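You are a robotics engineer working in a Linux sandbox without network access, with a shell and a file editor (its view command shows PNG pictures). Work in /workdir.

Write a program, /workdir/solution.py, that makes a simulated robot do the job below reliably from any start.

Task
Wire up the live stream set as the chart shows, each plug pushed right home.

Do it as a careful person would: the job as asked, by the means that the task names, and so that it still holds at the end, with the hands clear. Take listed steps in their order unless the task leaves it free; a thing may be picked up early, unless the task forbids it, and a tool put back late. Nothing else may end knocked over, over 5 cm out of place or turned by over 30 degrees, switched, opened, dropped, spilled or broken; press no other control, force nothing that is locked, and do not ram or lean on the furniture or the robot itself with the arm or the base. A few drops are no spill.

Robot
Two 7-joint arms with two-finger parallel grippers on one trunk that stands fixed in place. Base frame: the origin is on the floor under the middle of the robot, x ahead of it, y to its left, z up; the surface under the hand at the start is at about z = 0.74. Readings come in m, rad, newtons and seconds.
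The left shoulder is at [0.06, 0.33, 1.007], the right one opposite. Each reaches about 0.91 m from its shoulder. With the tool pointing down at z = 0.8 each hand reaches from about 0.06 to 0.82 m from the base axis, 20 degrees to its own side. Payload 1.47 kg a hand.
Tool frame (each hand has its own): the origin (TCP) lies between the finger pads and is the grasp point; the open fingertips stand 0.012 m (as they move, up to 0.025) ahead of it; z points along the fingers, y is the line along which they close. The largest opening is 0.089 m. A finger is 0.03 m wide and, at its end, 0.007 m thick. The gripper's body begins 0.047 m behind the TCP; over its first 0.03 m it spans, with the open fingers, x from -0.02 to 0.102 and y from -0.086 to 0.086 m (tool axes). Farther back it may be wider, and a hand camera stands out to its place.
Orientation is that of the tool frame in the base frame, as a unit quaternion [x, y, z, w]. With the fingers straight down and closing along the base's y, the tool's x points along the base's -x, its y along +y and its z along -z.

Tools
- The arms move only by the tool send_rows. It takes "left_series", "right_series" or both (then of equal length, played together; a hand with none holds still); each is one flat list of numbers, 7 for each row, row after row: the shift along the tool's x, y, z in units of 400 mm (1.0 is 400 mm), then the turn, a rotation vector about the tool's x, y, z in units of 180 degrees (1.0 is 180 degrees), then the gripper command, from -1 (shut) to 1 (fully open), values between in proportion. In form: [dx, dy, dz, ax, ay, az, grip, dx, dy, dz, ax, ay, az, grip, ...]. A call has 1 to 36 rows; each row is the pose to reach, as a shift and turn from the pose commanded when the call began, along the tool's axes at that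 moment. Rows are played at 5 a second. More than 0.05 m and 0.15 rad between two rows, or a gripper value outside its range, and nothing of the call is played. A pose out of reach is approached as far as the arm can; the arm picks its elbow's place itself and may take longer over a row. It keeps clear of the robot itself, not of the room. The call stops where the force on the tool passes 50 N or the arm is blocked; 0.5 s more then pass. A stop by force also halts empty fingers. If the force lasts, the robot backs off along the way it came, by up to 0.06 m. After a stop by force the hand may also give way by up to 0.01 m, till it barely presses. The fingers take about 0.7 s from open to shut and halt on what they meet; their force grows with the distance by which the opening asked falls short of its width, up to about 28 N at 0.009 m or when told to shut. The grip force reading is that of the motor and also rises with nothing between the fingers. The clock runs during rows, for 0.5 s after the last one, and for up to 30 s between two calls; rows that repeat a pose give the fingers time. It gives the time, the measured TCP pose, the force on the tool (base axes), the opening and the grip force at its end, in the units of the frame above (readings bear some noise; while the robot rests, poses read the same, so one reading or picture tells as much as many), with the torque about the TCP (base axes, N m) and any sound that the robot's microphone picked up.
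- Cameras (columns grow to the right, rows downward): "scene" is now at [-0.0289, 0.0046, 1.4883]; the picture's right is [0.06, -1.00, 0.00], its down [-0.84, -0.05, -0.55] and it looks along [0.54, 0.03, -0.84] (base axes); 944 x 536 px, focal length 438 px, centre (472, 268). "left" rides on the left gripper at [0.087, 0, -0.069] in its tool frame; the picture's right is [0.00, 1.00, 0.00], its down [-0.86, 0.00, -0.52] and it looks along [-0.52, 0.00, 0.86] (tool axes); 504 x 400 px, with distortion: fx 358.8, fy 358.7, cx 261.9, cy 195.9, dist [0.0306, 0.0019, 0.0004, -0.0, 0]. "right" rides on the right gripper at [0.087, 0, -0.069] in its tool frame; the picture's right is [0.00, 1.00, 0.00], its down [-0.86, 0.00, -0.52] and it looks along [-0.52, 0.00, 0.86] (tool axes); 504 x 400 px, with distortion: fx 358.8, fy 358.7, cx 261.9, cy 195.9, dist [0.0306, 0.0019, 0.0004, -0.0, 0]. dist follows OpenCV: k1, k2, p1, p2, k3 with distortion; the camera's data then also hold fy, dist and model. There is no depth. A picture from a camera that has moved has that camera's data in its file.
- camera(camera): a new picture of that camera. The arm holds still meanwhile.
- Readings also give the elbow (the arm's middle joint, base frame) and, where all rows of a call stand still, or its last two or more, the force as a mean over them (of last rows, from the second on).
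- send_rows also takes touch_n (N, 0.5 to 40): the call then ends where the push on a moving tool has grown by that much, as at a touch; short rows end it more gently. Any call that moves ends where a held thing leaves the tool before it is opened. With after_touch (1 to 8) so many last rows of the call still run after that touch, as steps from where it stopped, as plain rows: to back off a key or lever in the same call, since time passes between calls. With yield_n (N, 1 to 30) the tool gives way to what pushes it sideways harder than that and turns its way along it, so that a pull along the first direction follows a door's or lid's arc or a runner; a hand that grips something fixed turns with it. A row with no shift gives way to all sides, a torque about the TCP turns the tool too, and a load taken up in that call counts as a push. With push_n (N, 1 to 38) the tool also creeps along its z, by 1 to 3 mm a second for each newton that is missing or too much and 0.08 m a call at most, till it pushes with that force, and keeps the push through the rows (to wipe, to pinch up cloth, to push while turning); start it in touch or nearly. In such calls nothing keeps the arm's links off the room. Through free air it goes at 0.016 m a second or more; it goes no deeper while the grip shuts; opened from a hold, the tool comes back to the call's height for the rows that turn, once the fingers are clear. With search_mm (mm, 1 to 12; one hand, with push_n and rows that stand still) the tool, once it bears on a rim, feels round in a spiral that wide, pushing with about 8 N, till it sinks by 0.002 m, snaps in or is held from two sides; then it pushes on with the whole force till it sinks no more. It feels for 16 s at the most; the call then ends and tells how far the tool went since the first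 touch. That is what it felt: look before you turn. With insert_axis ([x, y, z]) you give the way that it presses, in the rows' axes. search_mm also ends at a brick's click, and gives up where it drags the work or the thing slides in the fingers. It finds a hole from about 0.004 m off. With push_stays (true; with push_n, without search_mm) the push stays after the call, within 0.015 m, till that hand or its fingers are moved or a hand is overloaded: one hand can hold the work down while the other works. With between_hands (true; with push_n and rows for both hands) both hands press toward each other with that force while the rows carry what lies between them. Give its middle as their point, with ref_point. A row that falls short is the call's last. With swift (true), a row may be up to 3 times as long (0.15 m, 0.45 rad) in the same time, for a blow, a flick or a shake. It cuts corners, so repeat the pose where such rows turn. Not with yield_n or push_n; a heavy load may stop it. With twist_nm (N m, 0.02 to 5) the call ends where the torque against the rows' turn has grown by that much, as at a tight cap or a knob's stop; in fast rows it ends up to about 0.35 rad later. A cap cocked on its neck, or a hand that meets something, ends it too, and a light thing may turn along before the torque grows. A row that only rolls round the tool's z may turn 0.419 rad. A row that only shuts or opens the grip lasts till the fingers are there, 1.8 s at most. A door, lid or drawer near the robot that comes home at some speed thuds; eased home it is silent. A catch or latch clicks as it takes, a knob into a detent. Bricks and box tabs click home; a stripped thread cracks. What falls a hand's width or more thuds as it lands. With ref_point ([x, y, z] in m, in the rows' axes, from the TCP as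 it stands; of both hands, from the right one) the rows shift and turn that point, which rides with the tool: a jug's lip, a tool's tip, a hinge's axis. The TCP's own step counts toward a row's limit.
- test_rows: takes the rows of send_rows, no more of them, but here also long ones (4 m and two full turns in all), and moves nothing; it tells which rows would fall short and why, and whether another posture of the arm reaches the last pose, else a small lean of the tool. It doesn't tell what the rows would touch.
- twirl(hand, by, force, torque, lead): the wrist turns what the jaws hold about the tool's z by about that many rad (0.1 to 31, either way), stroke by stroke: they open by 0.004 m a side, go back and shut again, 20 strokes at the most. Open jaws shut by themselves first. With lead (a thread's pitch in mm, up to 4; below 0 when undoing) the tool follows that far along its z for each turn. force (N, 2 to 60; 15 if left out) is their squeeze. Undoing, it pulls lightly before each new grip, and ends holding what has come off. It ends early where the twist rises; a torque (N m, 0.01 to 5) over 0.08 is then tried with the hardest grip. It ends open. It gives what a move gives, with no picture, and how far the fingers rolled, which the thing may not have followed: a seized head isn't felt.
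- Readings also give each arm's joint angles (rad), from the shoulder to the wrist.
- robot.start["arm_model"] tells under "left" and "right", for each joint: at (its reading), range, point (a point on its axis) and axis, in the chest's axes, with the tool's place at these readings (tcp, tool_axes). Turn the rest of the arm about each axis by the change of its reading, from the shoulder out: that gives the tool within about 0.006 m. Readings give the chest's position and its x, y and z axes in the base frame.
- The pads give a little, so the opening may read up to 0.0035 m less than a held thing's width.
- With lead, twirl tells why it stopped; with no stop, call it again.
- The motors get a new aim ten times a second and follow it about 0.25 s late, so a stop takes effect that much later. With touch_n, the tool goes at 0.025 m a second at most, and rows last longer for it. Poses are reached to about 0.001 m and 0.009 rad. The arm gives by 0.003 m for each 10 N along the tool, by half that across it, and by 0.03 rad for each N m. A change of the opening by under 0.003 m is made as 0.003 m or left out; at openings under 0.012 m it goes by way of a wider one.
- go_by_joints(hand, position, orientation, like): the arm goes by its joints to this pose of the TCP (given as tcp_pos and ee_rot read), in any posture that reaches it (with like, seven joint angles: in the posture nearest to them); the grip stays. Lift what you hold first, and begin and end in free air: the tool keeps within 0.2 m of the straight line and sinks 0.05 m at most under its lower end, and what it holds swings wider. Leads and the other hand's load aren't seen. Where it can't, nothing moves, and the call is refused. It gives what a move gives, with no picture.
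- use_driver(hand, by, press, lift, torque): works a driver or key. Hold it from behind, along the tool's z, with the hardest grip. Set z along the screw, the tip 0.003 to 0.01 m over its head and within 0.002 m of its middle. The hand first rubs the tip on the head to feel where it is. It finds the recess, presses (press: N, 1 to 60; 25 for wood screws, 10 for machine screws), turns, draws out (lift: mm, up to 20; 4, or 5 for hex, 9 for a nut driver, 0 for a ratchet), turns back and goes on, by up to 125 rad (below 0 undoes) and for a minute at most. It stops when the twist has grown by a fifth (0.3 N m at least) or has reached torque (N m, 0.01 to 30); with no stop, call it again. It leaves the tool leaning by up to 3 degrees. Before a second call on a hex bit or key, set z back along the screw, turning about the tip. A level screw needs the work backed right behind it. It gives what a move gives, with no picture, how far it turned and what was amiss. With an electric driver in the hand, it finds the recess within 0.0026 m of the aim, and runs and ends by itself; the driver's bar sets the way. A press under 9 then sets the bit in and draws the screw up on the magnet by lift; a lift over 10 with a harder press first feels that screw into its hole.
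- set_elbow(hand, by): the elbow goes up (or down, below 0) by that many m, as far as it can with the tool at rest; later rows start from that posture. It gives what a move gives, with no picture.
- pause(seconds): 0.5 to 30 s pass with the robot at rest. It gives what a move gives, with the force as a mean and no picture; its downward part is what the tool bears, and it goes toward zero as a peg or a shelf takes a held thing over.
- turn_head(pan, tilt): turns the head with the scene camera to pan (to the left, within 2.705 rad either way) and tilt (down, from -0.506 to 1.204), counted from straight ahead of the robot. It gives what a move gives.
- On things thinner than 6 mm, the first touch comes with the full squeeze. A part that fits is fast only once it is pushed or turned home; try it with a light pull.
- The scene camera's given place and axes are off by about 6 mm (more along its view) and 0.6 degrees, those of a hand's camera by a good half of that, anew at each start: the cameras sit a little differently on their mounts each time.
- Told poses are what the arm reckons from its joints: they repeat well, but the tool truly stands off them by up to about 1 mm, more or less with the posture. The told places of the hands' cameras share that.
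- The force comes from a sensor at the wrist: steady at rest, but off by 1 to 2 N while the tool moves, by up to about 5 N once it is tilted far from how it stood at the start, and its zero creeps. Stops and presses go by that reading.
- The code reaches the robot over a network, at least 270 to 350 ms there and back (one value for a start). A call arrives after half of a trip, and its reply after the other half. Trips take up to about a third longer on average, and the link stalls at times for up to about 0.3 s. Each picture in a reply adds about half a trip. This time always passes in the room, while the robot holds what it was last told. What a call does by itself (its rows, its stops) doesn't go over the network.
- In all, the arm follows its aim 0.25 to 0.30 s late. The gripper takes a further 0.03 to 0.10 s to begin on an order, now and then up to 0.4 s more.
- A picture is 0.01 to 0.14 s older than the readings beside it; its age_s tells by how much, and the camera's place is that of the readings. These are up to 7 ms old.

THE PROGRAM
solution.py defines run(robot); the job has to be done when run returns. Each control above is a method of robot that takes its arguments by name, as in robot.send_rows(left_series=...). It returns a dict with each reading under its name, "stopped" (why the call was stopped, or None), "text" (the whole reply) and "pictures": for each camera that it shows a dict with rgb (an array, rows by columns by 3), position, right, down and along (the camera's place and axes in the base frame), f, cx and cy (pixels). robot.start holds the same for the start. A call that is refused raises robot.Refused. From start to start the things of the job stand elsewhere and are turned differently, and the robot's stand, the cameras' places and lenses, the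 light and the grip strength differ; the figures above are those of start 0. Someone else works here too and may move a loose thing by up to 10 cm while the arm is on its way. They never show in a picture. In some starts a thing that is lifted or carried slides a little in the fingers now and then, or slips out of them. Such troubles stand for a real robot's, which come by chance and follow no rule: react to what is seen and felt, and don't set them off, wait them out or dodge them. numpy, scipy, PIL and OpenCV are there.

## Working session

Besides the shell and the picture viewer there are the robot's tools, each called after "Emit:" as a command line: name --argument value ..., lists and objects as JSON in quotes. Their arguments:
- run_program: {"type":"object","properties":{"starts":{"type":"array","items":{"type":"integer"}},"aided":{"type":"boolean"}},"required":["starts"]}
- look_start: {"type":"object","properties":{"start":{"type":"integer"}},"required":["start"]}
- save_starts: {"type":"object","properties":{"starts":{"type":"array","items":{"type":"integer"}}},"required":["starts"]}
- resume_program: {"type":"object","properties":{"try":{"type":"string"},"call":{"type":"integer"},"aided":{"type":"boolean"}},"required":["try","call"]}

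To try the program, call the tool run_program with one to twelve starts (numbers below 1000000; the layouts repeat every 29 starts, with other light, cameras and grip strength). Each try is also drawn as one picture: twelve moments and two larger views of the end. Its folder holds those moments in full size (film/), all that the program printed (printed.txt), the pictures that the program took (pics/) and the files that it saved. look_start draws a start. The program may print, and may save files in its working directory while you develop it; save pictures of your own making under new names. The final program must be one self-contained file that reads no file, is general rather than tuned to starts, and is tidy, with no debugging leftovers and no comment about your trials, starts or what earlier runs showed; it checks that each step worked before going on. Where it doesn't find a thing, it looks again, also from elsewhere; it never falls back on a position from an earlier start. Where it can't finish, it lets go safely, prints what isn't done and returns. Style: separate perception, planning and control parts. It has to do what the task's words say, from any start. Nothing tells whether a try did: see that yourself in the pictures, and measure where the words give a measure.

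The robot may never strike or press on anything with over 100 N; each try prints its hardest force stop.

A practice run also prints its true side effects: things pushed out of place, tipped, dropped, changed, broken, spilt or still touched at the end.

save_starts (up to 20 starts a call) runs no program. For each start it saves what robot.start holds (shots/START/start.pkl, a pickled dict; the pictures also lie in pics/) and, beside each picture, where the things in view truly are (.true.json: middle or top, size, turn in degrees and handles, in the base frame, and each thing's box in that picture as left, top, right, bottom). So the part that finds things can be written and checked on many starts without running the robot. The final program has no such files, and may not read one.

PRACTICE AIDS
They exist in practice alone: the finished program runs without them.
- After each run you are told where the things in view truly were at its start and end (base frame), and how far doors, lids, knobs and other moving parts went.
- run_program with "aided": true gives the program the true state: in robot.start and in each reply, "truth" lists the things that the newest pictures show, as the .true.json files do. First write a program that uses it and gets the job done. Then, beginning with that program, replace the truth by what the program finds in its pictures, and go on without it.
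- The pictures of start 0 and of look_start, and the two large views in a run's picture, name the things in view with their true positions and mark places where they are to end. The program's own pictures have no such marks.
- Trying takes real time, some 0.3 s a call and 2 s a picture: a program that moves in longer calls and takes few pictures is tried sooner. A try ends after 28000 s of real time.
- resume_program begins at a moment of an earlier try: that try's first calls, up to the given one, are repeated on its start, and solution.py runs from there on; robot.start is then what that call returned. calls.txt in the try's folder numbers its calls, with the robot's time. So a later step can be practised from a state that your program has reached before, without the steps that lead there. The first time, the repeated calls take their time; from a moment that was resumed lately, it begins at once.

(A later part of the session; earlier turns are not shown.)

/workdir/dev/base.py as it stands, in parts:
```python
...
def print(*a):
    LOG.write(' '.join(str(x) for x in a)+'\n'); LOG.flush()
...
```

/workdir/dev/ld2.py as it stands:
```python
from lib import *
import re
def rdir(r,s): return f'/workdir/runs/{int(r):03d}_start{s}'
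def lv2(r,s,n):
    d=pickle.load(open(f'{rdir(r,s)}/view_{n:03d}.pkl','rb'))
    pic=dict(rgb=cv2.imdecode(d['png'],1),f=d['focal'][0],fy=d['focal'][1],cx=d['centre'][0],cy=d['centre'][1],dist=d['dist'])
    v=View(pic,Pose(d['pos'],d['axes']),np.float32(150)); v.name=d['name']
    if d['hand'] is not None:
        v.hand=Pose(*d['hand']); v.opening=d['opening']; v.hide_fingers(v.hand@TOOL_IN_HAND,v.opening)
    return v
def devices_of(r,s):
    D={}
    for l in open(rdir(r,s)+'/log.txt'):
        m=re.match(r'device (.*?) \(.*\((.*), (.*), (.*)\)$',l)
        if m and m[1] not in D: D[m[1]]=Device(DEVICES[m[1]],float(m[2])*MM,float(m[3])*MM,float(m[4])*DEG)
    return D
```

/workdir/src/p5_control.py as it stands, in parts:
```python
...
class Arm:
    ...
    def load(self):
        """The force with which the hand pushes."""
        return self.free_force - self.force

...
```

View /workdir/runs/039_start225/film.png

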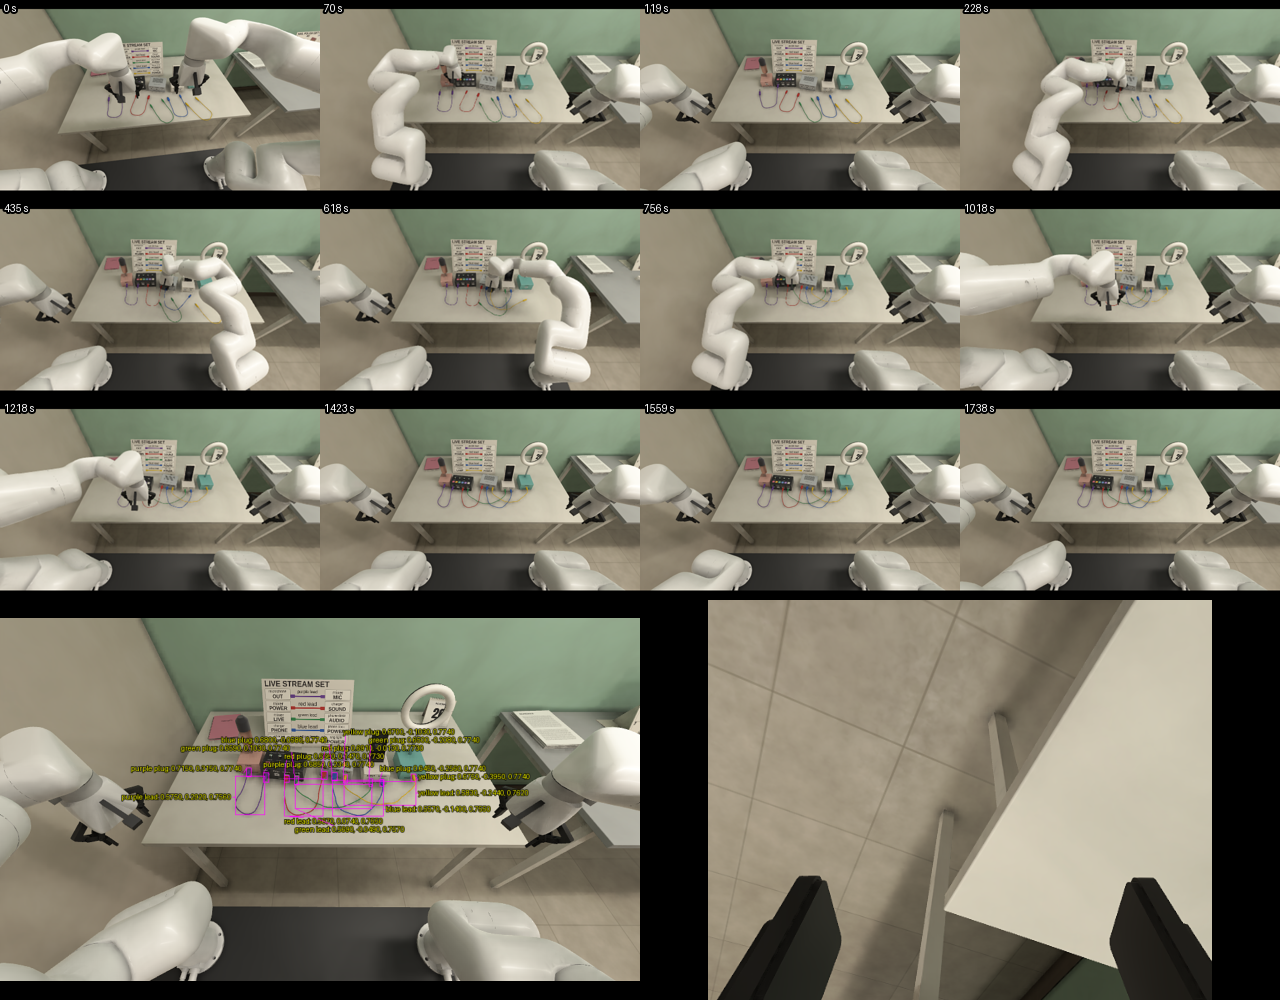

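```bash
cd /workdir; sed -n 660,745p runs/039_start225/log.txt | cut -c1-260
```

```text
      view 100 left
      . l 724.8 [566.1, 47.8, 851.3] [-0.1, -0.2, 0.5] err [0.1, 0.8, 0.3] 0.5 F [-0.5, -0.3, 0.8] w 88.7 J [0.4, 0.5, 0.2, 1.7, -0.1, 0.9, -2.6] 
      view 101 left
      . l 727.5 [566.4, -43.5, 851.3] [0.0, 0.0, -0.2] err [0.4, -0.5, 0.3] 0.2 F [-0.4, -0.2, 0.9] w 88.7 J [0.5, 0.7, 0.2, 1.5, -0.1, 1.0, -2.4] 
      view 102 left
  measure mini jack 0.65 [0.1, -0.0, -0.5] [0.0, 2.5, -0.6]
  examined ('mini jack', [534.6, 2.2, 746.0], 40.9, 'rough off', [-0.6, -0.2, 0.0])
      test left [703.0, 69.0, 795.9] [2.0, -7.8, -11.3] every row is in reach
  grasp green lead to mixer LIVE left firm cost 5.0 open 33.7 angles [60.9, -8.0, 0.0] hold [25.7, 0.0, -26.2] place None
      . l 732.4 [522.0, -11.8, 847.7] [60.8, -7.8, -0.1] err [-0.0, -0.0, 0.7] 0.2 F [-0.3, 0.0, 0.7] w 34.0 J [0.7, 0.5, -0.0, 1.7, -0.2, 1.0, -1.3] 
      . l 735.6 [521.8, -11.4, 792.4] [60.7, -7.8, 0.1] err [0.0, 0.3, -0.7] 0.3 F [-0.3, 0.1, 0.9] w 34.0 J [0.7, 0.6, -0.0, 1.8, -0.2, 0.8, -1.3] 
      . l 737.9 [523.7, -8.3, 769.1] [61.0, -8.0, 0.2] err [0.4, 0.2, 0.7] 0.3 F [0.0, 0.2, 1.0] w 34.0 J [0.7, 0.6, -0.0, 1.8, -0.2, 0.8, -1.3] 
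      . l 739.8 [523.6, -8.5, 769.2] [61.0, -8.0, 0.1] err [0.2, 0.2, 0.8] 0.1 F [0.0, 0.0, 1.2] w 11.5 J [0.7, 0.6, -0.0, 1.8, -0.2, 0.8, -1.3] 
  width 11.5 z 0.9
      view 103 left
  held 0.48 [0.1, -0.1, -0.0] [0.0, 0.1, 0.3]
  WOULD HOOK
      . l 743.8 [485.9, -41.6, 780.5] [61.0, -8.0, 0.1] err [-0.2, -0.1, 0.2] 0.1 F [-0.0, 0.0, 0.8] w 11.5 J [0.8, 0.6, -0.0, 1.8, -0.2, 0.8, -1.2] 
      . l 747.7 [659.5, 114.8, 848.2] [0.7, -8.1, 0.5] err [-0.8, 0.3, 1.3] 0.8 F [-0.1, -0.7, 0.5] w 11.5 J [0.2, 0.6, 0.1, 1.6, -0.2, 0.8, -2.7] 
      view 104 left
  sight (723.6, 130.8, 0.5) (722.7, 130.3, 1.0)
  held 0.58 [1.0, -0.5, -0.0] [-0.0, 0.2, -0.9]
      . l 749.8 [667.8, 64.3, 847.0] [0.5, -8.3, -0.1] err [0.2, 0.7, -0.0] 0.3 F [-0.2, 0.2, 0.3] w 11.5 J [0.3, 0.7, 0.1, 1.5, -0.2, 0.9, -2.6] 
      . l 753.4 [674.1, 62.9, 797.6] [0.9, -8.3, -0.1] err [-0.5, -0.9, -0.1] 0.3 F [-0.3, -0.2, 0.8] w 11.5 J [0.3, 0.8, 0.1, 1.4, -0.2, 0.8, -2.6] 
      view 105 left
  held 0.62 [0.3, -0.4, -0.0] [-0.0, 1.0, -0.3]
      . l 756.0 [688.1, 63.7, 798.0] [0.9, -8.3, -0.1] err [-6.4, -0.3, 1.2] 0.3 F [4.0, -1.3, -0.5] w 11.5 J [0.3, 0.8, 0.1, 1.4, -0.2, 0.8, -2.6] [('stopped', "stopped in row 6 (left hand): the force on the tool changed by as much as was asked; the commanded
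  touch [0.0, 0.6] depth 7.6 at [-6.4, -0.2, 0.9]
      . l 762.0 [698.4, 65.7, 803.4] [0.6, -8.1, -0.2] err [-0.2, 0.5, 4.8] 0.4 F [-0.0, -0.2, 3.3] w 0.0 J [0.3, 0.9, 0.1, 1.3, -0.2, 0.9, -2.6] [('stopped', 'stopped in row 24 (left hand): the held thing left the tool; the commanded pose is now the measured 
SETBACK ['green lead to mixer LIVE'] the push was stopped
      . l 764.1 [698.0, 65.6, 802.2] [0.6, -8.1, -0.2] err [-0.6, -0.1, -1.1] 0.0 F [-0.2, -0.4, 1.0] w 20.0 J [0.3, 0.9, 0.1, 1.3, -0.2, 0.9, -2.6] 
      . l 765.6 [698.0, 66.2, 844.9] [0.6, -8.1, -0.2] err [-0.7, 0.5, -2.0] 0.0 F [-0.1, -0.4, 0.6] w 20.0 J [0.3, 0.8, 0.1, 1.3, -0.2, 0.9, -2.6] 
      . l 767.7 [697.8, 65.8, 845.5] [0.6, -0.3, -0.1] err [-0.2, -0.4, 0.6] 0.4 F [-0.5, -0.5, 1.0] w 88.5 J [0.3, 0.9, 0.2, 1.0, -0.1, 1.2, -2.7] 
      . l 783.4 [360.6, 65.3, 997.1] [0.6, 0.1, -0.1] err [0.6, -0.9, 2.2] 0.2 F [-0.3, -0.2, 0.9] w 88.5 J [0.4, -0.3, 0.3, 2.2, 0.1, 1.2, -2.5] 
      . l 787.2 [300.4, 499.7, 983.3] [65.3, 0.2, 0.1] err [-0.1, -0.5, 3.3] 0.3 F [-0.4, 0.5, 0.8] w 88.5 J [-0.2, -0.7, -0.3, 2.5, -0.2, 1.2, -2.4] 
      view 106 scene
  changed microphone 0.0
  changed mixer 0.0
  changed charger 0.0
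  changed phone dock 0.0
  changed ring light 0.0
  loose green [(0.71, 'mini jack', [738.0, 66.0], 0.1)]
  rank green lead to mixer LIVE buried 0.00 hemmed 0.37 fence 0.0
NEXT green lead to mixer LIVE
      . l 793.1 [698.7, 65.0, 858.5] [-0.1, -0.1, 0.5] err [-1.3, -1.0, -2.5] 0.5 F [-0.1, -0.3, 0.8] w 88.5 J [0.3, 0.9, 0.1, 1.0, -0.1, 1.3, -2.7] 
      view 107 left
      . l 795.4 [738.0, 94.7, 852.8] [-0.2, 0.2, -0.2] err [-20.0, -13.3, 1.8] 0.4 F [-0.2, -0.3, 1.2] w 88.5 J [0.3, 1.2, 0.1, 0.4, -0.1, 1.5, -2.8] [('left hand out of reach, approached as far as the arm can', 'row 3 (row 3: the arm is stretched; short by 0.
      view 108 left
      . l 797.2 [736.4, 92.7, 852.3] [-0.2, 0.3, -0.2] err [-21.6, 74.7, 1.3] 0.5 F [-0.2, -0.4, 0.9] w 88.5 J [0.3, 1.2, 0.0, 0.5, -0.0, 1.5, -2.8] [('left hand out of reach, approached as far as the arm can', 'row 2 (row 2: the arm is stretched; short by 0.0
      view 109 left
  measure mini jack 0.4 [-13.6, 0.2, 25.1] [-0.0, 22.8, -8.7]
  examined ('mini jack', [711.2, 62.9, 771.1], -2.3, 'rough off', [26.8, 3.1, -25.1])
      test left [701.0, 67.4, 791.5] [4.0, -14.7, -11.6] left hand would fall short: row 1, 2 (row 1: the arm is stretched; short by 0.033 m and 0.105 rad; another posture of the arm reaches the last pose)
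      . l 803.5 [298.8, 499.4, 979.1] [65.3, -0.5, -0.1] err [-1.1, 0.8, -0.9] 0.6 F [-0.5, 0.2, 1.1] w 88.5 J [-0.2, -0.7, -0.4, 2.6, -0.2, 1.2, -2.4] 
      test right [701.0, 67.4, 791.5] [4.0, -14.7, -11.6] right hand would fall short: row 2, 3, 4 (row 2: the arm is stretched; short by 0.068 m and 0.105 rad; no clear posture reaches the last pose from here; it does with the tool turned by [0.175, -0.175,
      . l 808.2 [574.7, 65.4, 863.2] [0.0, 0.0, -0.5] err [-0.5, -1.5, 2.2] 0.5 F [-0.3, -0.4, 1.0] w 88.5 J [0.4, 0.5, 0.1, 1.7, -0.0, 0.9, -2.7] 
      view 110 left
      . l 810.9 [645.5, 111.6, 850.8] [0.0, 0.0, 0.1] err [0.3, -0.3, -0.2] 0.1 F [-0.3, -0.6, 0.9] w 88.5 J [0.3, 0.6, 0.0, 1.5, -0.0, 1.0, -2.8] 
      view 111 left
      . l 813.5 [644.9, 21.7, 851.1] [0.0, 0.0, 0.1] err [-0.3, -0.2, 0.1] 0.1 F [-0.3, -0.4, 0.9] w 88.5 J [0.4, 0.8, 0.1, 1.2, -0.1, 1.1, -2.6] 
      view 112 left
      test left [646.0, 65.6, 847.0] [-2.3, 22.7, -0.0] left hand would fall short: row 1, 2, 3, 4 (row 1: the arm is stretched; short by 0.037 m and 0.227 rad; no clear posture reaches the last pose from here; it does with the tool turned by [-0.017, -0.5
      . l 820.9 [300.5, 501.7, 980.6] [64.9, 0.0, -0.3] err [1.8, 0.3, 0.6] 0.3 F [-0.5, -0.2, 0.9] w 88.5 J [-0.1, -0.7, -0.4, 2.5, -0.3, 1.2, -2.4] 
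      test right [646.0, 65.6, 847.0] [-2.3, 22.7, -0.0] right hand would fall short: row 2, 3, 4, 5 (row 2: the arm is stretched; short by 0.113 m and 0.175 rad; no clear posture reaches the last pose from here; it does with the tool turned by [0.332, -0.3
      test left [619.8, 63.0, 847.0] [8.3, 0.0, 0.0] every row is in reach
      test right [619.8, 63.0, 847.0] [8.3, 0.0, 0.0] right hand would fall short: row 2 (row 2: the arm is stretched; short by 0.006 m and 0.017 rad; another posture of the arm reaches the last pose)
      test left [575.7, 61.8, 768.0] [1.0, 0.0, 0.0] every row is in reach
  grasp green lead to mixer LIVE left LOOSE cost 6.7 open 17.0 angles [8.3, 0.0, 0.0] hold [54.1, 0.0, -19.0] place [629.9, 62.7, 746.0]
      . l 827.8 [669.7, 60.3, 844.0] [8.3, -0.0, 0.2] err [-0.1, -0.6, -3.0] 0.2 F [-0.2, -0.5, 0.5] w 17.3 J [0.4, 0.8, 0.0, 1.2, -0.0, 1.1, -2.6] 
      . l 831.0 [669.0, 60.6, 790.5] [8.3, 0.3, -0.3] err [-0.8, -0.2, 0.0] 0.4 F [-0.4, -0.6, 0.8] w 17.3 J [0.4, 0.9, 0.0, 1.3, -0.0, 1.0, -2.6] 
      . l 833.4 [669.9, 61.2, 765.6] [8.4, 0.1, 0.2] err [0.2, 0.2, 0.1] 0.3 F [-0.2, -0.4, 0.9] w 17.3 J [0.4, 0.9, 0.0, 1.2, -0.0, 1.0, -2.6] 
      . l 835.0 [669.7, 61.2, 765.7] [8.3, 0.1, 0.2] err [0.0, 0.3, 0.2] 0.3 F [-0.3, -0.6, 1.1] w 5.3 J [0.4, 0.9, 0.0, 1.2, -0.0, 1.0, -2.6] 
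  width 5.3 z 0.2
      . l 836.3 [667.9, 60.2, 765.0] [8.3, 0.2, 0.2] err [47.2, -9.7, -12.5] 0.3 F [-4.2, -0.9, 1.2] w 5.3 J [0.4, 0.9, 0.0, 1.3, -0.0, 1.0, -2.6] [('stopped', "stopped in row 2 (left hand): the force on the tool changed by as much as was asked; the commanded 
  SNAG in drawing out
      . l 837.5 [668.1, 60.1, 764.9] [8.3, 0.2, 0.2] err [-1.7, -0.6, -0.6] 0.0 F [-8.7, 0.4, 2.7] w 5.3 J [0.4, 0.9, 0.0, 1.3, -0.0, 1.0, -2.6] 
      . l 839.0 [668.2, 61.0, 769.6] [8.1, 0.7, 0.4] err [92.4, -2.4, -77.4] 7.2 F [-0.5, -0.8, -0.6] w 5.3 J [0.4, 0.9, 0.0, 1.2, -0.0, 1.0, -2.6] [('stopped', "stopped in row 1 (left hand): the force on the tool changed by as much as was asked; the commanded
  SNAG in carrying
      . l 840.1 [668.1, 60.0, 768.9] [8.1, 0.5, 0.4] err [-0.0, -0.1, 0.6] 0.1 F [-1.2, 0.3, 1.4] w 5.3 J [0.4, 0.9, 0.0, 1.2, -0.0, 1.0, -2.6] 
      . l 841.1 [668.1, 60.0, 768.8] [8.1, 0.7, 0.4] err [0.0, -0.0, -0.1] 0.1 F [-0.5, -0.1, 1.3] w 5.3 J [0.4, 0.9, 0.0, 1.2, -0.0, 1.0, -2.6] 
      . l 842.9 [668.1, 59.9, 768.8] [8.1, 0.7, 0.4] err [-0.0, -0.1, -0.1] 0.1 F [-0.2, -0.5, 1.0] w 20.0 J [0.4, 0.9, 0.0, 1.2, -0.0, 1.0, -2.6] 
      . l 844.6 [667.3, 60.2, 847.1] [8.1, 0.7, 0.4] err [-0.8, 0.3, 0.1] 0.1 F [-0.7, -0.3, 0.9] w 20.0 J [0.4, 0.8, 0.1, 1.2, -0.0, 1.1, -2.6] 
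SETBACK ['green lead to mixer LIVE'] the plug had to be laid out first
      . l 846.5 [667.8, 60.2, 847.4] [8.0, -0.1, -0.2] err [0.5, -0.1, 0.3] 0.3 F [-0.1, -0.9, 1.1] w 88.7 J [0.4, 0.8, 0.1, 1.2, -0.0, 1.1, -2.6] 
      . l 861.1 [359.4, 58.8, 996.5] [8.1, -0.3, 0.3] err [-0.8, -1.3, -0.6] 0.4 F [0.1, -0.7, 0.9] w 88.7 J [0.5, -0.2, 0.2, 2.2, 0.0, 1.2, -2.3] 
      . l 864.8 [299.1, 498.5, 981.6] [65.2, -0.4, 0.2] err [-1.7, 0.2, 1.6] 0.5 F [-0.5, -0.4, 0.7] w 88.7 J [-0.1, -0.7, -0.5, 2.6, -0.3, 1.3, -2.3] 
```

```bash
cd /workdir; sed -n 850,955p runs/039_start225/log.txt | cut -c1-230
```

```text
      . l 1000.9 [671.2, 61.5, 846.9] [6.1, 0.1, 0.2] err [1.7, 0.8, -0.1] 0.3 F [-0.6, -0.7, 0.7] w 20.0 J [0.4, 0.8, -0.0, 1.2, 0.0, 1.1, -2.6] 
SETBACK ['green lead to mixer LIVE'] the plug had to be laid out first
      . l 1002.8 [671.8, 61.7, 848.3] [6.1, 0.1, -0.3] err [0.6, 0.1, 1.4] 0.4 F [-0.3, -0.8, 0.7] w 88.7 J [0.4, 0.8, -0.0, 1.2, 0.0, 1.1, -2.6] 
      . l 1017.6 [359.8, 60.4, 995.4] [6.1, -0.1, 0.2] err [-0.3, -1.1, -1.5] 0.3 F [-0.4, -0.9, 1.0] w 88.7 J [0.6, -0.2, 0.1, 2.2, 0.0, 1.2, -2.3] 
      . l 1021.3 [298.8, 499.7, 979.9] [65.3, -0.4, 0.0] err [-0.8, 1.0, -0.1] 0.5 F [-1.1, 0.3, 0.7] w 88.7 J [0.0, -0.7, -0.5, 2.6, -0.4, 1.3, -2.3] 
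      view 127 scene
  changed microphone 0.0
  changed mixer 0.0
  changed charger 0.0
  changed phone dock 0.0
  changed ring light 0.0
  loose green [(0.71, 'mini jack', [736.0, 66.0], 4.1)]
  rank green lead to mixer LIVE buried 0.00 hemmed 0.46 fence 0.0
NEXT green lead to mixer LIVE
      . l 1027.1 [696.9, 63.7, 863.1] [-0.2, -0.1, -0.2] err [-1.1, -2.3, 2.1] 0.3 F [-0.4, -1.0, 1.3] w 88.7 J [0.5, 0.9, -0.1, 1.0, 0.1, 1.2, -2.8] 
      view 128 left
      . l 1029.2 [739.4, 97.3, 852.7] [0.0, 0.0, 0.0] err [-16.6, -10.7, 1.7] 0.0 F [-0.5, -1.5, 0.7] w 88.7 J [0.4, 1.3, -0.1, 0.4, 0.1, 1.5, -2.8] [('left hand out of reach, approached as far as the arm can', 'row 3 (row 3: the 
      view 129 left
      . l 1031.0 [738.5, 94.6, 853.2] [0.0, 0.0, 0.0] err [-17.5, 76.6, 2.2] 0.0 F [-0.4, -1.0, 1.1] w 88.7 J [0.4, 1.3, -0.1, 0.4, 0.1, 1.5, -2.8] [('left hand out of reach, approached as far as the arm can', 'row 2 (row 2: the a
      view 130 left
  measure mini jack 0.33 [-13.4, -0.1, 24.4] [-0.0, 22.0, -9.0]
  examined ('mini jack', [709.1, 62.6, 770.4], -1.3, 'rough off', [26.9, 3.4, -24.4])
      test left [701.0, 67.4, 791.5] [4.0, -14.7, -11.6] left hand would fall short: row 1 (row 1: the arm is stretched; short by 0.008 m and 0.017 rad; another posture of the arm reaches the last pose)
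      test left [701.0, 67.4, 791.5] [4.0, -14.7, -11.6] every row is in reach
  grasp green lead to mixer LIVE left firm cost 3.8 open 27.5 angles [8.7, 6.9, 0.0] hold [25.1, 0.0, -25.2] place None
      . l 1035.4 [700.9, 64.8, 846.6] [8.4, 6.5, -0.4] err [-1.7, 1.5, -0.6] 0.7 F [-1.0, -1.1, 1.0] w 27.5 J [0.4, 1.3, -0.1, 0.3, 0.1, 1.6, -2.6] 
      . l 1037.2 [701.3, 64.5, 825.6] [8.9, 7.0, 0.1] err [-2.3, 1.1, 7.2] 0.2 F [-0.9, -1.2, 0.9] w 27.5 J [0.4, 1.3, -0.1, 0.4, 0.1, 1.6, -2.6] [('left hand out of reach, approached as far as the arm can', 'row 2 (row 2: the arm
      . l 1039.9 [700.7, 62.8, 793.5] [8.9, 6.9, 0.1] err [0.8, -0.5, 0.2] 0.2 F [-0.9, -1.4, 1.1] w 27.5 J [0.3, 1.2, 0.1, 0.6, -0.0, 1.4, -2.6] 
      . l 1041.6 [700.8, 61.9, 793.1] [8.2, 6.9, 0.0] err [0.8, -1.4, -0.2] 0.5 F [0.7, -3.2, 1.2] w 12.5 J [0.4, 1.2, 0.1, 0.6, -0.0, 1.4, -2.6] 
  width 12.5 z -0.3
      view 131 left
  held 0.37 [-6.2, -1.1, -0.0] [-0.0, -0.1, -1.0]
      . l 1044.8 [662.8, 101.3, 847.4] [0.1, -14.6, -0.6] err [-2.0, -12.6, 0.9] 2.2 F [0.3, -12.3, -3.2] w 12.5 J [0.3, 0.6, 0.1, 1.7, -0.2, 0.7, -2.6] 
      view 132 left
  sight (722.7, 130.3, 1.0) None
      . l 1047.8 [673.3, 36.6, 839.7] [4.6, -14.2, 1.7] err [5.7, 22.4, -9.1] 3.6 F [1.7, 5.5, -9.9] w 12.0 J [0.4, 0.7, 0.1, 1.5, -0.3, 0.8, -2.4] 
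      view 133 left
  sight (722.7, 130.3, 1.0) None
      . l 1051.2 [660.2, 111.2, 853.2] [-0.2, -15.3, -1.6] err [-3.0, -22.6, 7.2] 3.1 F [-4.0, -12.2, -3.7] w 12.5 J [0.2, 0.5, 0.1, 1.8, -0.2, 0.6, -2.6] 
      view 134 left
  sight (722.7, 130.3, 1.0) None
      test left [605.4, 62.9, 771.3] [2.0, -14.9, 0.0] every row is in reach
      . l 1054.6 [658.0, 110.8, 850.7] [-1.0, -15.0, -1.4] err [53.4, 46.0, -10.3] 3.6 F [-0.8, -2.2, -7.7] w 12.5 J [0.2, 0.5, 0.2, 1.8, -0.2, 0.6, -2.6] [('stopped', "stopped in row 2 (left hand): the force on the tool changed b
  SNAG in carrying
      . l 1056.0 [657.2, 110.0, 848.8] [-1.3, -15.1, -1.6] err [17.0, -3.1, 75.2] 0.4 F [-0.6, -2.4, -7.9] w 12.5 J [0.2, 0.5, 0.2, 1.8, -0.2, 0.6, -2.6] [('stopped', "stopped in row 3 (left hand): the force on the tool changed by
      . l 1057.3 [657.7, 110.3, 850.1] [-1.2, -15.1, -1.5] err [0.8, 0.3, 1.1] 0.2 F [-0.9, -3.5, -7.4] w 12.5 J [0.2, 0.5, 0.2, 1.8, -0.2, 0.6, -2.6] 
      . l 1059.0 [658.0, 111.4, 849.2] [-0.6, -15.5, -1.3] err [0.8, 1.4, 0.2] 0.9 F [0.2, -1.3, 1.0] w 24.0 J [0.2, 0.5, 0.1, 1.8, -0.2, 0.6, -2.6] 
      . l 1060.0 [658.0, 111.3, 849.2] [-0.6, -15.5, -1.3] err [0.8, 1.3, 0.2] 0.9 F [0.2, -1.3, 1.1] w 24.0 J [0.2, 0.5, 0.1, 1.8, -0.2, 0.6, -2.6] 
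SETBACK ['green lead to mixer LIVE'] the socket isn't where it was seen
      . l 1062.3 [658.2, 111.6, 849.3] [-0.6, -0.0, -0.1] err [0.2, 0.3, 0.1] 0.1 F [-0.5, -1.0, 0.8] w 88.7 J [0.2, 0.7, 0.2, 1.4, -0.1, 1.1, -2.7] 
      . l 1076.5 [359.9, 110.6, 999.0] [-0.6, -0.0, -0.1] err [-0.1, -0.7, -0.2] 0.1 F [-0.5, -1.0, 1.4] w 88.7 J [0.3, -0.4, 0.3, 2.3, 0.1, 1.2, -2.6] 
      . l 1080.1 [299.0, 499.6, 981.0] [65.1, 0.2, 0.1] err [-0.8, 0.7, 1.0] 0.2 F [-1.3, 0.0, 0.7] w 88.7 J [-0.3, -0.6, -0.2, 2.6, -0.2, 1.2, -2.5] 
      view 135 scene
  changed microphone 0.23
      . l 1084.4 [618.8, 288.3, 856.6] [3.8, -0.2, 0.2] err [0.4, 0.2, -0.4] 0.4 F [-0.6, -1.1, 1.2] w 88.7 J [0.1, 0.4, 0.0, 1.8, -0.0, 0.9, -3.0] 
      view 136 left
device microphone (728.1, 295.7, 7.9) (721.2, 314.1, -2.4)
  changed mixer 0.67
      . l 1087.5 [613.2, 128.9, 856.9] [0.8, -0.2, 0.1] err [0.5, -0.5, -0.1] 0.4 F [-0.6, -1.2, 1.2] w 88.7 J [0.3, 0.5, 0.1, 1.7, -0.1, 1.0, -2.7] 
      view 137 left
device mixer (722.7, 130.3, 1.0) None
      . l 1090.2 [592.7, 169.7, 857.7] [0.3, 0.3, -0.2] err [0.3, 0.5, 0.7] 0.4 F [-0.4, -1.2, 1.2] w 88.7 J [0.2, 0.4, 0.1, 1.8, -0.0, 0.9, -2.8] 
      view 138 left
device mixer (722.7, 130.3, 1.0) (683.0, 171.5, -8.0)
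  changed charger 0.0
  changed phone dock 0.0
  changed ring light 0.0
  loose green [(0.75, 'mini jack', [682.0, 110.0], -8.0)]
  rank green lead to mixer LIVE buried 0.00 hemmed 0.19 fence 0.0
NEXT green lead to mixer LIVE
      . l 1093.4 [643.6, 110.0, 860.5] [0.3, -0.1, -0.2] err [-0.4, 0.0, -0.5] 0.4 F [-0.6, -1.0, 1.3] w 88.7 J [0.3, 0.6, 0.1, 1.5, -0.1, 1.0, -2.7] 
      view 139 left
      . l 1095.8 [706.2, 151.9, 851.2] [-0.2, -0.1, 0.3] err [0.2, -0.1, 0.2] 0.4 F [-0.4, -1.2, 1.2] w 88.7 J [0.2, 0.8, 0.1, 1.2, -0.1, 1.2, -2.8] 
      view 140 left
      . l 1098.5 [706.0, 61.4, 851.2] [-0.2, -0.0, -0.2] err [0.0, -0.6, 0.2] 0.3 F [-0.5, -1.1, 1.3] w 88.7 J [0.3, 1.0, 0.1, 0.9, -0.1, 1.3, -2.7] 
      view 141 left
  measure mini jack 0.05 [-3.9, 0.1, 5.4] [0.0, -11.5, -0.2]
  examined None
      . l 1101.7 [530.1, 114.1, 861.7] [0.3, 0.2, 0.2] err [0.2, 0.0, 0.7] 0.5 F [-0.2, -1.3, 1.1] w 88.7 J [0.3, 0.3, 0.1, 2.0, -0.1, 0.9, -2.7] 
      view 142 left
      . l 1104.4 [600.0, 158.9, 850.9] [-0.2, 0.1, -0.1] err [0.1, -0.2, -0.1] 0.3 F [-0.4, -1.3, 1.2] w 88.7 J [0.2, 0.4, 0.1, 1.8, -0.1, 0.9, -2.8] 
      view 143 left
      . l 1106.9 [599.5, 68.8, 851.0] [0.0, -0.3, -0.1] err [-0.4, -0.3, 0.0] 0.4 F [-0.4, -1.3, 1.1] w 88.7 J [0.4, 0.5, 0.1, 1.6, -0.1, 1.0, -2.6] 
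      view 144 left
      test left [578.1, 113.3, 847.0] [0.0, 0.0, 0.0] every row is in reach
      . l 1113.4 [300.0, 499.9, 982.4] [65.0, -0.1, 0.2] err [-0.1, -0.0, 2.4] 0.2 F [-1.4, -0.3, 1.2] w 88.7 J [-0.2, -0.7, -0.3, 2.5, -0.2, 1.2, -2.4] 
      test right [578.1, 113.3, 847.0] [0.0, 0.0, 0.0] every row is in reach
      test left [558.3, 102.2, 768.0] [-8.0, 0.0, 0.0] every row is in reach
  grasp green lead to mixer LIVE left LOOSE cost 8.7 open 17.0 angles [0.0, 0.0, 0.0] hold [59.8, 0.0, -19.0] place [617.5, 93.9, 746.0]
      . l 1118.7 [628.7, 109.3, 846.4] [0.0, 0.2, 0.1] err [0.7, -0.7, -0.6] 0.3 F [-0.2, -1.3, 1.2] w 17.3 J [0.3, 0.6, 0.1, 1.6, -0.0, 1.0, -2.8] 
      . l 1122.0 [627.9, 110.4, 791.1] [-0.0, -0.2, 0.1] err [-0.1, 0.4, 0.6] 0.3 F [-0.5, -1.2, 1.4] w 17.3 J [0.3, 0.7, 0.1, 1.6, -0.1, 0.9, -2.7] 
      . l 1124.3 [628.0, 109.7, 765.5] [0.0, -0.1, -0.3] err [0.0, -0.3, 0.0] 0.4 F [-0.4, -1.3, 1.3] w 17.3 J [0.3, 0.7, 0.1, 1.6, -0.1, 0.8, -2.7] 
      . l 1126.0 [627.9, 109.8, 765.4] [0.1, -0.1, -0.3] err [-0.1, -0.2, -0.1] 0.4 F [-0.4, -0.8, 1.4] w 11.2 J [0.3, 0.7, 0.1, 1.6, -0.1, 0.8, -2.7] 
  width 11.2 z -0.1
      . l 1127.3 [625.4, 109.1, 765.0] [0.0, 0.0, -0.3] err [47.3, -4.2, -12.5] 0.3 F [-4.6, -0.4, 2.6] w 11.2 J [0.3, 0.7, 0.1, 1.6, -0.1, 0.8, -2.7] [('stopped', "stopped in row 2 (left hand): the force on the tool changed by as
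  SNAG in drawing out
      . l 1128.4 [626.8, 109.3, 765.0] [-0.3, -0.0, -0.3] err [-1.2, -0.7, -0.5] 0.3 F [-6.4, -1.7, 2.5] w 11.2 J [0.3, 0.7, 0.1, 1.6, -0.1, 0.8, -2.7] 
      . l 1129.9 [627.1, 109.7, 770.7] [-0.3, 0.5, -0.3] err [67.0, 17.0, -76.3] 7.7 F [-1.7, -1.7, -0.9] w 11.2 J [0.3, 0.7, 0.1, 1.6, -0.1, 0.8, -2.7] [('stopped', "stopped in row 1 (left hand): the force on the tool changed by 
  SNAG in carrying
      . l 1131.1 [627.1, 109.5, 770.1] [-0.3, -0.0, -0.3] err [0.3, 0.2, 1.9] 0.5 F [-3.3, -1.1, 2.5] w 11.2 J [0.3, 0.7, 0.1, 1.6, -0.1, 0.8, -2.7] 
      . l 1132.2 [627.1, 109.6, 770.0] [-0.5, -0.0, -0.3] err [-0.0, 0.1, -0.1] 0.1 F [-0.5, -1.8, -0.7] w 11.2 J [0.3, 0.7, 0.1, 1.6, -0.1, 0.8, -2.7] 
      . l 1133.8 [626.9, 109.7, 771.0] [-0.3, -0.5, -0.3] err [-0.2, 0.2, 0.9] 0.5 F [-0.2, -1.3, 1.2] w 23.5 J [0.3, 0.7, 0.1, 1.6, -0.1, 0.8, -2.7] 
      . l 1135.5 [626.4, 109.6, 846.6] [-0.3, -0.2, -0.3] err [-0.7, 0.1, -0.4] 0.2 F [-0.3, -1.0, 0.8] w 23.5 J [0.3, 0.6, 0.1, 1.6, -0.1, 1.0, -2.7] 
SETBACK ['green lead to mixer LIVE'] the plug had to be laid out first
      . l 1137.4 [627.1, 109.4, 847.9] [-0.5, -0.2, -0.2] err [0.7, -0.2, 1.3] 0.3 F [-0.5, -1.3, 1.4] w 88.7 J [0.3, 0.6, 0.1, 1.6, -0.1, 1.0, -2.7] 
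      . l 1150.5 [360.2, 108.7, 997.6] [-0.3, 0.2, 0.3] err [0.2, -0.9, 1.0] 0.4 F [-0.4, -1.1, 1.3] w 88.7 J [0.4, -0.3, 0.2, 2.3, 0.1, 1.2, -2.6] 
```

```bash
cd /workdir; sed -n 280,335p runs/039_start214/log.txt | cut -c1-260; grep -l "leant" runs/0[23]*/log.txt; cat dev/vv.py
```

```text
      . r 290.3 [476.1, -4.3, 766.8] [-16.6, -0.2, 0.3] err [0.3, -0.2, 0.3] 0.3 F [-0.0, 0.4, -0.0] w 23.5 J [0.4, 0.5, 0.3, 2.0, -0.2, 0.6, -2.0] 
      . r 292.1 [476.0, -4.3, 767.0] [-16.6, -0.2, 0.4] err [0.2, -0.3, 0.5] 0.4 F [-0.0, 0.1, 0.2] w 14.0 J [0.4, 0.5, 0.3, 2.0, -0.2, 0.6, -2.0] 
  width 14.0 z 0.5
      view 43 right
  held 0.55 [-0.0, -0.2, -0.0] [0.0, 0.1, -0.7]
      . r 296.8 [596.5, -153.9, 847.0] [4.4, -0.2, 0.4] err [-0.3, -1.3, 0.0] 0.5 F [0.0, 0.2, -0.2] w 14.0 J [0.1, 0.5, 0.3, 1.8, -0.2, 0.9, -2.8] 
      view 44 right
  sight (677.7, -75.7, 3.8) (677.2, -76.2, 3.7)
  held 0.57 [-0.5, 0.2, -0.0] [0.0, 2.0, -0.0]
      . r 299.1 [639.5, -101.8, 846.6] [4.4, -0.3, 0.1] err [-0.3, 0.9, -0.4] 0.3 F [0.0, 0.1, -0.1] w 14.0 J [0.2, 0.6, 0.2, 1.5, -0.2, 1.0, -2.7] 
      . r 302.6 [647.1, -102.4, 796.4] [4.8, -0.2, -0.5] err [0.3, -0.2, -0.4] 0.6 F [0.0, 0.3, -0.3] w 14.0 J [0.2, 0.7, 0.2, 1.5, -0.2, 0.9, -2.7] 
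      view 45 right
  held 0.51 [-0.1, -0.1, -0.0] [-0.0, 1.1, 0.1]
      . r 304.7 [653.3, -101.6, 796.4] [4.4, 0.2, 0.1] err [-5.5, 0.3, -0.3] 0.4 F [-0.5, 0.1, -0.1] w 14.0 J [0.2, 0.8, 0.2, 1.4, -0.2, 1.0, -2.7] [('stopped', "stopped in row 4 (right hand): the force on the tool changed by as much as was asked; the commande
  touch [0.0, 0.6] depth 0.4 at [-5.6, 0.2, 0.1]
      . r 310.3 [656.7, -101.6, 796.4] [4.1, 0.4, 0.4] err [-2.3, 1.0, -0.1] 0.4 F [-5.7, 1.1, 0.5] w 14.0 J [0.2, 0.8, 0.2, 1.4, -0.2, 1.0, -2.7] 
      view 46 right
  creep 0.95 0.26
  gap fit 0.44 [-2.9, -0.3, -0.1] [0.4, 2.5, -0.4]
  watch creep 0.6 (677.8, -76.2, 3.7) felt 2.9 seen 2.9 snap False
      . r 316.8 [660.7, -101.8, 796.7] [4.5, 0.7, 0.4] err [-3.2, 0.3, -0.0] 0.5 F [-8.7, 0.2, 0.7] w 14.0 J [0.2, 0.8, 0.3, 1.4, -0.2, 1.0, -2.7] [('the right forearm leant on something, up to 5 N', '')]
      view 47 right
  creep 0.89 0.33
  gap fit 0.43 [0.0, -0.1, -0.1] [0.3, 2.4, -0.0]
  watch creep 1.3 (678.6, -76.7, 3.7) felt -0.2 seen -0.0 snap False
      . r 320.4 [662.5, -101.9, 797.7] [4.3, 3.1, 0.5] err [-2.4, 0.3, 0.7] 2.9 F [-0.9, 0.6, -0.9] w 14.0 J [0.2, 0.8, 0.3, 1.3, -0.2, 1.1, -2.8] [('stopped', 'stopped in row 11 (right hand): the arm was blocked; the commanded pose is now the measured one'), 
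      . r 321.7 [662.5, -101.9, 797.7] [4.3, 3.1, 0.5] err [20.0, -0.2, 1.1] 0.0 F [0.2, 0.3, -0.1] w 14.0 J [0.2, 0.8, 0.3, 1.3, -0.2, 1.1, -2.8] [('stopped', "stopped in row 2 (right hand): the force on the tool changed by as much as was asked; the commanded
SETBACK ['blue lead to phone dock POWER'] the push was stopped
      . r 323.3 [662.4, -101.9, 797.7] [4.3, 3.1, 0.5] err [-0.1, 0.0, -0.0] 0.0 F [0.1, 0.1, 0.1] w 26.0 J [0.2, 0.8, 0.3, 1.3, -0.2, 1.1, -2.8] 
      . r 324.7 [662.2, -102.3, 846.6] [4.3, 3.0, 0.5] err [-0.3, -0.4, -0.4] 0.1 F [0.2, 0.2, -0.2] w 26.0 J [0.2, 0.8, 0.3, 1.3, -0.2, 1.2, -2.8] [('the right forearm leant on something, up to 5 N', '')]
      . r 326.5 [632.6, -102.2, 846.7] [4.2, 0.1, -0.1] err [0.4, 0.1, 0.1] 0.2 F [-0.2, 0.1, 0.1] w 88.7 J [0.2, 0.6, 0.3, 1.5, -0.2, 1.0, -2.7] 
      . r 339.7 [359.4, -101.6, 996.1] [4.2, 0.2, -0.1] err [-0.5, 0.7, -0.5] 0.3 F [0.0, 0.0, -0.1] w 88.7 J [0.2, -0.4, 0.4, 2.3, 0.2, 1.2, -2.7] 
      . r 342.9 [630.3, -102.5, 847.1] [3.7, -0.1, 0.3] err [0.1, 0.1, 0.1] 0.4 F [0.0, 0.0, 0.1] w 88.7 J [0.1, 0.6, 0.3, 1.6, -0.2, 1.0, -2.7] 
      view 48 right
inspect blue lead to phone dock POWER (678.6, -76.7, 3.7) (679.2, -76.6, 4.7)
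  gap fit 0.68 [-0.8, -0.1, -0.0] [0.2, 4.3, -0.5]
      test right [661.7, -102.1, 791.3] [4.7, -18.4, 0.0] every row is in reach
      . r 346.0 [646.8, -102.7, 847.3] [4.7, -15.0, -0.4] err [-0.6, 0.6, 0.5] 0.4 F [0.1, 0.1, -0.2] w 25.5 J [0.2, 0.5, 0.2, 1.8, -0.3, 0.6, -2.6] 
      . r 348.2 [648.0, -103.3, 816.6] [4.6, -14.8, 0.1] err [0.2, -0.1, -0.8] 0.2 F [0.0, 0.3, 0.1] w 25.5 J [0.2, 0.6, 0.2, 1.8, -0.4, 0.6, -2.6] 
      . r 350.4 [654.5, -102.3, 794.2] [4.6, -14.8, 0.1] err [0.8, 0.4, 0.9] 0.2 F [-0.3, -0.1, 0.1] w 25.5 J [0.2, 0.6, 0.2, 1.8, -0.4, 0.5, -2.6] 
      . r 352.0 [654.2, -102.7, 793.7] [4.6, -14.8, 0.1] err [0.3, -0.0, 0.5] 0.2 F [-0.9, -0.3, 0.3] w 14.0 J [0.2, 0.6, 0.2, 1.8, -0.4, 0.5, -2.6] 
  width 14.0 z 0.6
      view 49 right
      . r 358.0 [655.7, -102.7, 793.5] [4.7, -14.6, 0.2] err [-3.3, 1.3, 1.2] 0.4 F [-8.5, -0.6, 5.4] w 14.0 J [0.2, 0.6, 0.2, 1.8, -0.4, 0.5, -2.6] [('heard', 'snap')]
      . r 360.4 [656.1, -102.9, 793.6] [4.7, -14.6, 0.1] err [-3.7, 1.7, 0.5] 0.4 F [-7.0, 0.1, 4.1] w 14.0 J [0.2, 0.6, 0.2, 1.8, -0.4, 0.5, -2.6] 
      view 50 right
  creep 0.93 0.39
  gap fit 0.39 [2.3, -0.1, -0.0] [0.4, 2.5, -0.1]
  watch creep 1.7 (679.6, -76.7, 4.7) felt -0.8 seen -2.3 snap True
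      . r 362.5 [656.1, -102.9, 793.5] [4.9, -14.7, -0.0] err [-0.0, -0.0, -0.1] 0.2 F [-0.5, 0.3, 0.1] w 14.0 J [0.2, 0.6, 0.2, 1.8, -0.4, 0.5, -2.6] 
      . r 364.1 [656.1, -102.9, 793.5] [4.9, -14.7, -0.0] err [-0.0, -0.0, -0.1] 0.2 F [-0.2, 0.2, 0.0] w 26.0 J [0.2, 0.6, 0.2, 1.8, -0.4, 0.5, -2.6] 
      . r 365.4 [656.1, -102.7, 847.6] [4.9, -14.7, -0.0] err [0.2, 0.2, 0.6] 0.2 F [-0.1, 0.0, -0.1] w 26.0 J [0.1, 0.6, 0.3, 1.7, -0.4, 0.6, -2.6] 
      . r 370.4 [300.0, -500.8, 979.2] [-65.0, 0.3, 0.1] err [0.7, -0.3, -0.8] 0.3 F [-0.4, 0.4, 0.3] w 88.7 J [-0.4, -0.6, -0.2, 2.6, -0.1, 1.2, -2.5] 
      view 51 scene
  changed microphone 0.0
  changed mixer 0.0
runs/022_start16/log.txt
runs/023_start32/log.txt
runs/023_start45/log.txt
runs/023_start57/log.txt
runs/026_start125/log.txt
runs/026_start127/log.txt
runs/039_start214/log.txt
from ld2 import *
r=sys.argv[1]; ims=[]
for n in sys.argv[2:]:
    v=lv2(r,*map(int,n.split(":"))); im=show(v); im=np.ascontiguousarray(im[130:410,220:724] if v.name=='scene' else im[::-1,::-1]); cv2.putText(im,n,(5,20),0,0.7,(0,0,255),2); ims.append(im)
mont(ims,'../v/b.png',min(3,len(ims)),1.0)
```

```bash
cd /workdir; grep -h "leant" runs/0[23]*/log.txt | cut -c1-250 | head -30; ls runs/039_start214/film; python3 - <<'EOF'
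import pickle,glob,numpy as np
s=pickle.load(open(sorted(glob.glob('/workdir/shots/*/start.pkl'))[0],'rb'))
for h in ('left','right'):
    m=s['arm_model'][h]
    print(h,m)
EOF
```

```text
      . r 274.3 [707.9, -66.0, 791.5] [7.8, 0.8, 25.8] err [-7.2, 1.9, -2.6] 0.8 F [-13.0, 1.3, 1.8] w 11.6 J [-0.1, 1.1, 0.6, 1.1, -0.1, 1.0, -3.0] [('the right wrist leant on something, up to 5 N', ''), ('heard', 'snap')]
      . r 624.2 [641.7, -224.4, 791.9] [9.0, 0.8, 26.2] err [-2.1, 1.7, -0.9] 0.4 F [-0.5, 1.1, -2.5] w 12.0 J [-0.7, 1.0, 1.0, 1.6, -0.4, 0.9, -3.0] [('the right wrist leant on something, up to 14 N', '')]
      . r 651.5 [644.0, -223.1, 791.5] [9.3, 1.6, 26.3] err [-7.0, 1.4, -0.8] 1.2 F [-10.8, -0.9, 3.2] w 12.0 J [-0.8, 1.1, 1.1, 1.6, -0.6, 1.0, -2.9] [('the right wrist leant on something, up to 11 N', '')]
      . r 657.7 [646.7, -222.5, 791.2] [9.5, 1.9, 26.3] err [-8.1, 3.2, -3.1] 1.6 F [-13.6, 1.8, 1.6] w 12.0 J [-0.7, 1.1, 1.1, 1.6, -0.5, 1.0, -3.0] [('the right wrist leant on something, up to 15 N', '')]
      . r 663.9 [653.1, -221.9, 791.3] [9.5, 1.7, 26.2] err [-6.2, 2.4, -3.5] 1.4 F [-7.8, 0.6, -2.1] w 12.0 J [-0.7, 1.1, 1.1, 1.5, -0.6, 1.0, -3.0] [('the right wrist leant on something, up to 14 N', '')]
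      . r 693.8 [709.2, -65.8, 791.6] [6.9, 1.2, 25.9] err [-8.9, 3.1, -2.6] 1.1 F [-12.7, 2.0, 0.7] w 11.7 J [-0.1, 1.1, 0.7, 1.1, -0.2, 1.0, -3.0] [('the right wrist leant on something, up to 4 N', ''), ('heard', 'snap')]
      . r 756.8 [732.9, -205.8, 792.2] [5.0, 0.8, 26.1] err [-2.7, 3.0, -1.3] 0.3 F [-0.3, 0.2, -4.3] w 11.9 J [-0.4, 1.2, 0.8, 1.1, -0.3, 1.1, -3.1] [('the right wrist leant on something, up to 8 N', '')]
      . r 825.9 [735.5, -205.5, 792.4] [5.2, 1.2, 26.0] err [-5.1, 3.8, -1.6] 0.4 F [-4.4, 2.4, -1.1] w 11.6 J [-0.4, 1.2, 0.9, 1.0, -0.4, 1.2, -3.0] [('the right wrist leant on something, up to 15 N', '')]
      . r 832.2 [742.7, -204.8, 792.5] [5.2, 1.6, 25.8] err [-4.8, 2.9, -0.9] 0.9 F [-8.2, 1.3, 1.4] w 11.9 J [-0.4, 1.3, 0.9, 0.9, -0.4, 1.2, -3.0] [('the right wrist leant on something, up to 17 N', '')]
      . r 906.1 [750.7, -198.8, 791.7] [1.8, 1.0, 25.4] err [-3.5, 2.6, -1.0] 0.6 F [-9.9, 0.6, 1.6] w 11.6 J [-0.3, 1.2, 0.9, 1.0, -0.4, 1.2, -3.0] [('the right wrist leant on something, up to 5 N', '')]
      . r 505.8 [674.8, -186.4, 795.8] [-0.9, 0.6, 0.2] err [-5.2, 1.6, 2.9] 0.2 F [-16.7, -1.4, 10.3] w 14.0 J [0.2, 0.8, 0.1, 1.5, -0.1, 0.9, -2.9] [('the right forearm leant on something, up to 7 N', '')]
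      . r 579.3 [663.9, -100.6, 795.5] [4.4, 0.3, 0.4] err [-4.4, 1.5, 3.1] 0.4 F [-14.2, -1.3, 9.2] w 14.0 J [0.2, 0.8, 0.2, 1.4, -0.2, 1.0, -2.8] [('the right forearm leant on something, up to 6 N', '')]
      . r 316.8 [660.7, -101.8, 796.7] [4.5, 0.7, 0.4] err [-3.2, 0.3, -0.0] 0.5 F [-8.7, 0.2, 0.7] w 14.0 J [0.2, 0.8, 0.3, 1.4, -0.2, 1.0, -2.7] [('the right forearm leant on something, up to 5 N', '')]
      . r 320.4 [662.5, -101.9, 797.7] [4.3, 3.1, 0.5] err [-2.4, 0.3, 0.7] 2.9 F [-0.9, 0.6, -0.9] w 14.0 J [0.2, 0.8, 0.3, 1.3, -0.2, 1.1, -2.8] [('stopped', 'stopped in row 11 (right hand): the arm was blocked; the commanded pose is now the measur
      . r 324.7 [662.2, -102.3, 846.6] [4.3, 3.0, 0.5] err [-0.3, -0.4, -0.4] 0.1 F [0.2, 0.2, -0.2] w 26.0 J [0.2, 0.8, 0.3, 1.3, -0.2, 1.2, -2.8] [('the right forearm leant on something, up to 5 N', '')]
00_0s.png
01_39s.png
02_89s.png
03_130s.png
04_199s.png
05_270s.png
06_413s.png
07_530s.png
08_638s.png
09_712s.png
10_843s.png
11_942s.png
left {'at': [1.06273, -0.37315, -0.38258, 2.08148, -0.13823, 1.4104, -2.41554], 'range': [[-3.05433, 3.05433], [-2.02458, 2.05949], [-3.05433, 3.05433], [-0.05236, 3.15905], [-3.05433, 3.05433], [-1.65806, 3.10669], [-3.05433, 3.05433]], 'point': [[0.06, 0.33, 0.0], [0.06, 0.33, 0.0], [0.008, 0.4233, 0.2728], [0.0472, 0.3932, 0.2906], [0.3163, 0.1685, 0.3115], [0.3163, 0.1685, 0.3115], [0.373, 0.118, 0.2145]], 'axis': [[0.0, 0.0, -1.0], [0.8737, 0.4865, 0.0], [0.1773, -0.3184, -0.9312], [0.6414, 0.7551, -0.1361], [-0.7379, 0.6556, 0.1602], [0.6642, 0.7476, 0.0], [0.0004, -0.0003, 1.0]], 'slides': [False, False, False, False, False, False, False], 'tcp': [0.373, 0.1181, 0.0647], 'tool_axes': [[-1.0, 0.0003, 0.0004], [0.0003, 1.0, 0.0003], [-0.0004, 0.0003, -1.0]]}
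right {'at': [1.43885, -0.50981, -0.85067, 2.09893, -0.38135, 1.40813, -2.41938], 'range': [[-3.05433, 3.05433], [-2.02458, 2.05949], [-3.05433, 3.05433], [-0.05236, 3.15905], [-3.05433, 3.05433], [-1.65806, 3.10669], [-3.05433, 3.05433]], 'point': [[0.06, -0.33, 0.0], [0.06, -0.33, 0.0], [0.0412, -0.4717, 0.2557], [0.0843, -0.447, 0.2726], [0.366, -0.2379, 0.2882], [0.366, -0.2379, 0.2882], [0.4231, -0.1878, 0.1912]], 'axis': [[0.0, 0.0, 1.0], [-0.9913, 0.1316, 0.0], [-0.0642, -0.4838, 0.8728], [-0.5673, 0.7373, 0.3669], [0.7415, 0.6511, -0.1619], [-0.6599, 0.7514, -0.0004], [0.0003, -0.0003, -1.0]], 'slides': [False, False, False, False, False, False, False], 'tcp': [0.4232, -0.1879, 0.0414], 'tool_axes': [[-1.0, 0.0016, -0.0003], [0.0016, 1.0, -0.0003], [0.0003, -0.0003, -1.0]]}
```

```bash
cd /workdir; python3 - <<'EOF'
import cv2,numpy as np,glob
fs=sorted(glob.glob('runs/039_start225/film/*.png'))
ims=[cv2.imread(fs[i]) for i in (0,3,5,6)]
print([i.shape for i in ims])
ims=[cv2.resize(i[int(i.shape[0]*.05):int(i.shape[0]*.7),int(i.shape[1]*.2):int(i.shape[1]*.85)],(760,430),interpolation=cv2.INTER_CUBIC) for i in ims]
cv2.imwrite('v/a.png',np.vstack([np.hstack(ims[:2]),np.hstack(ims[2:])]))
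EOF
```

```text
[(400, 640, 3), (400, 640, 3), (400, 640, 3), (400, 640, 3)]
```

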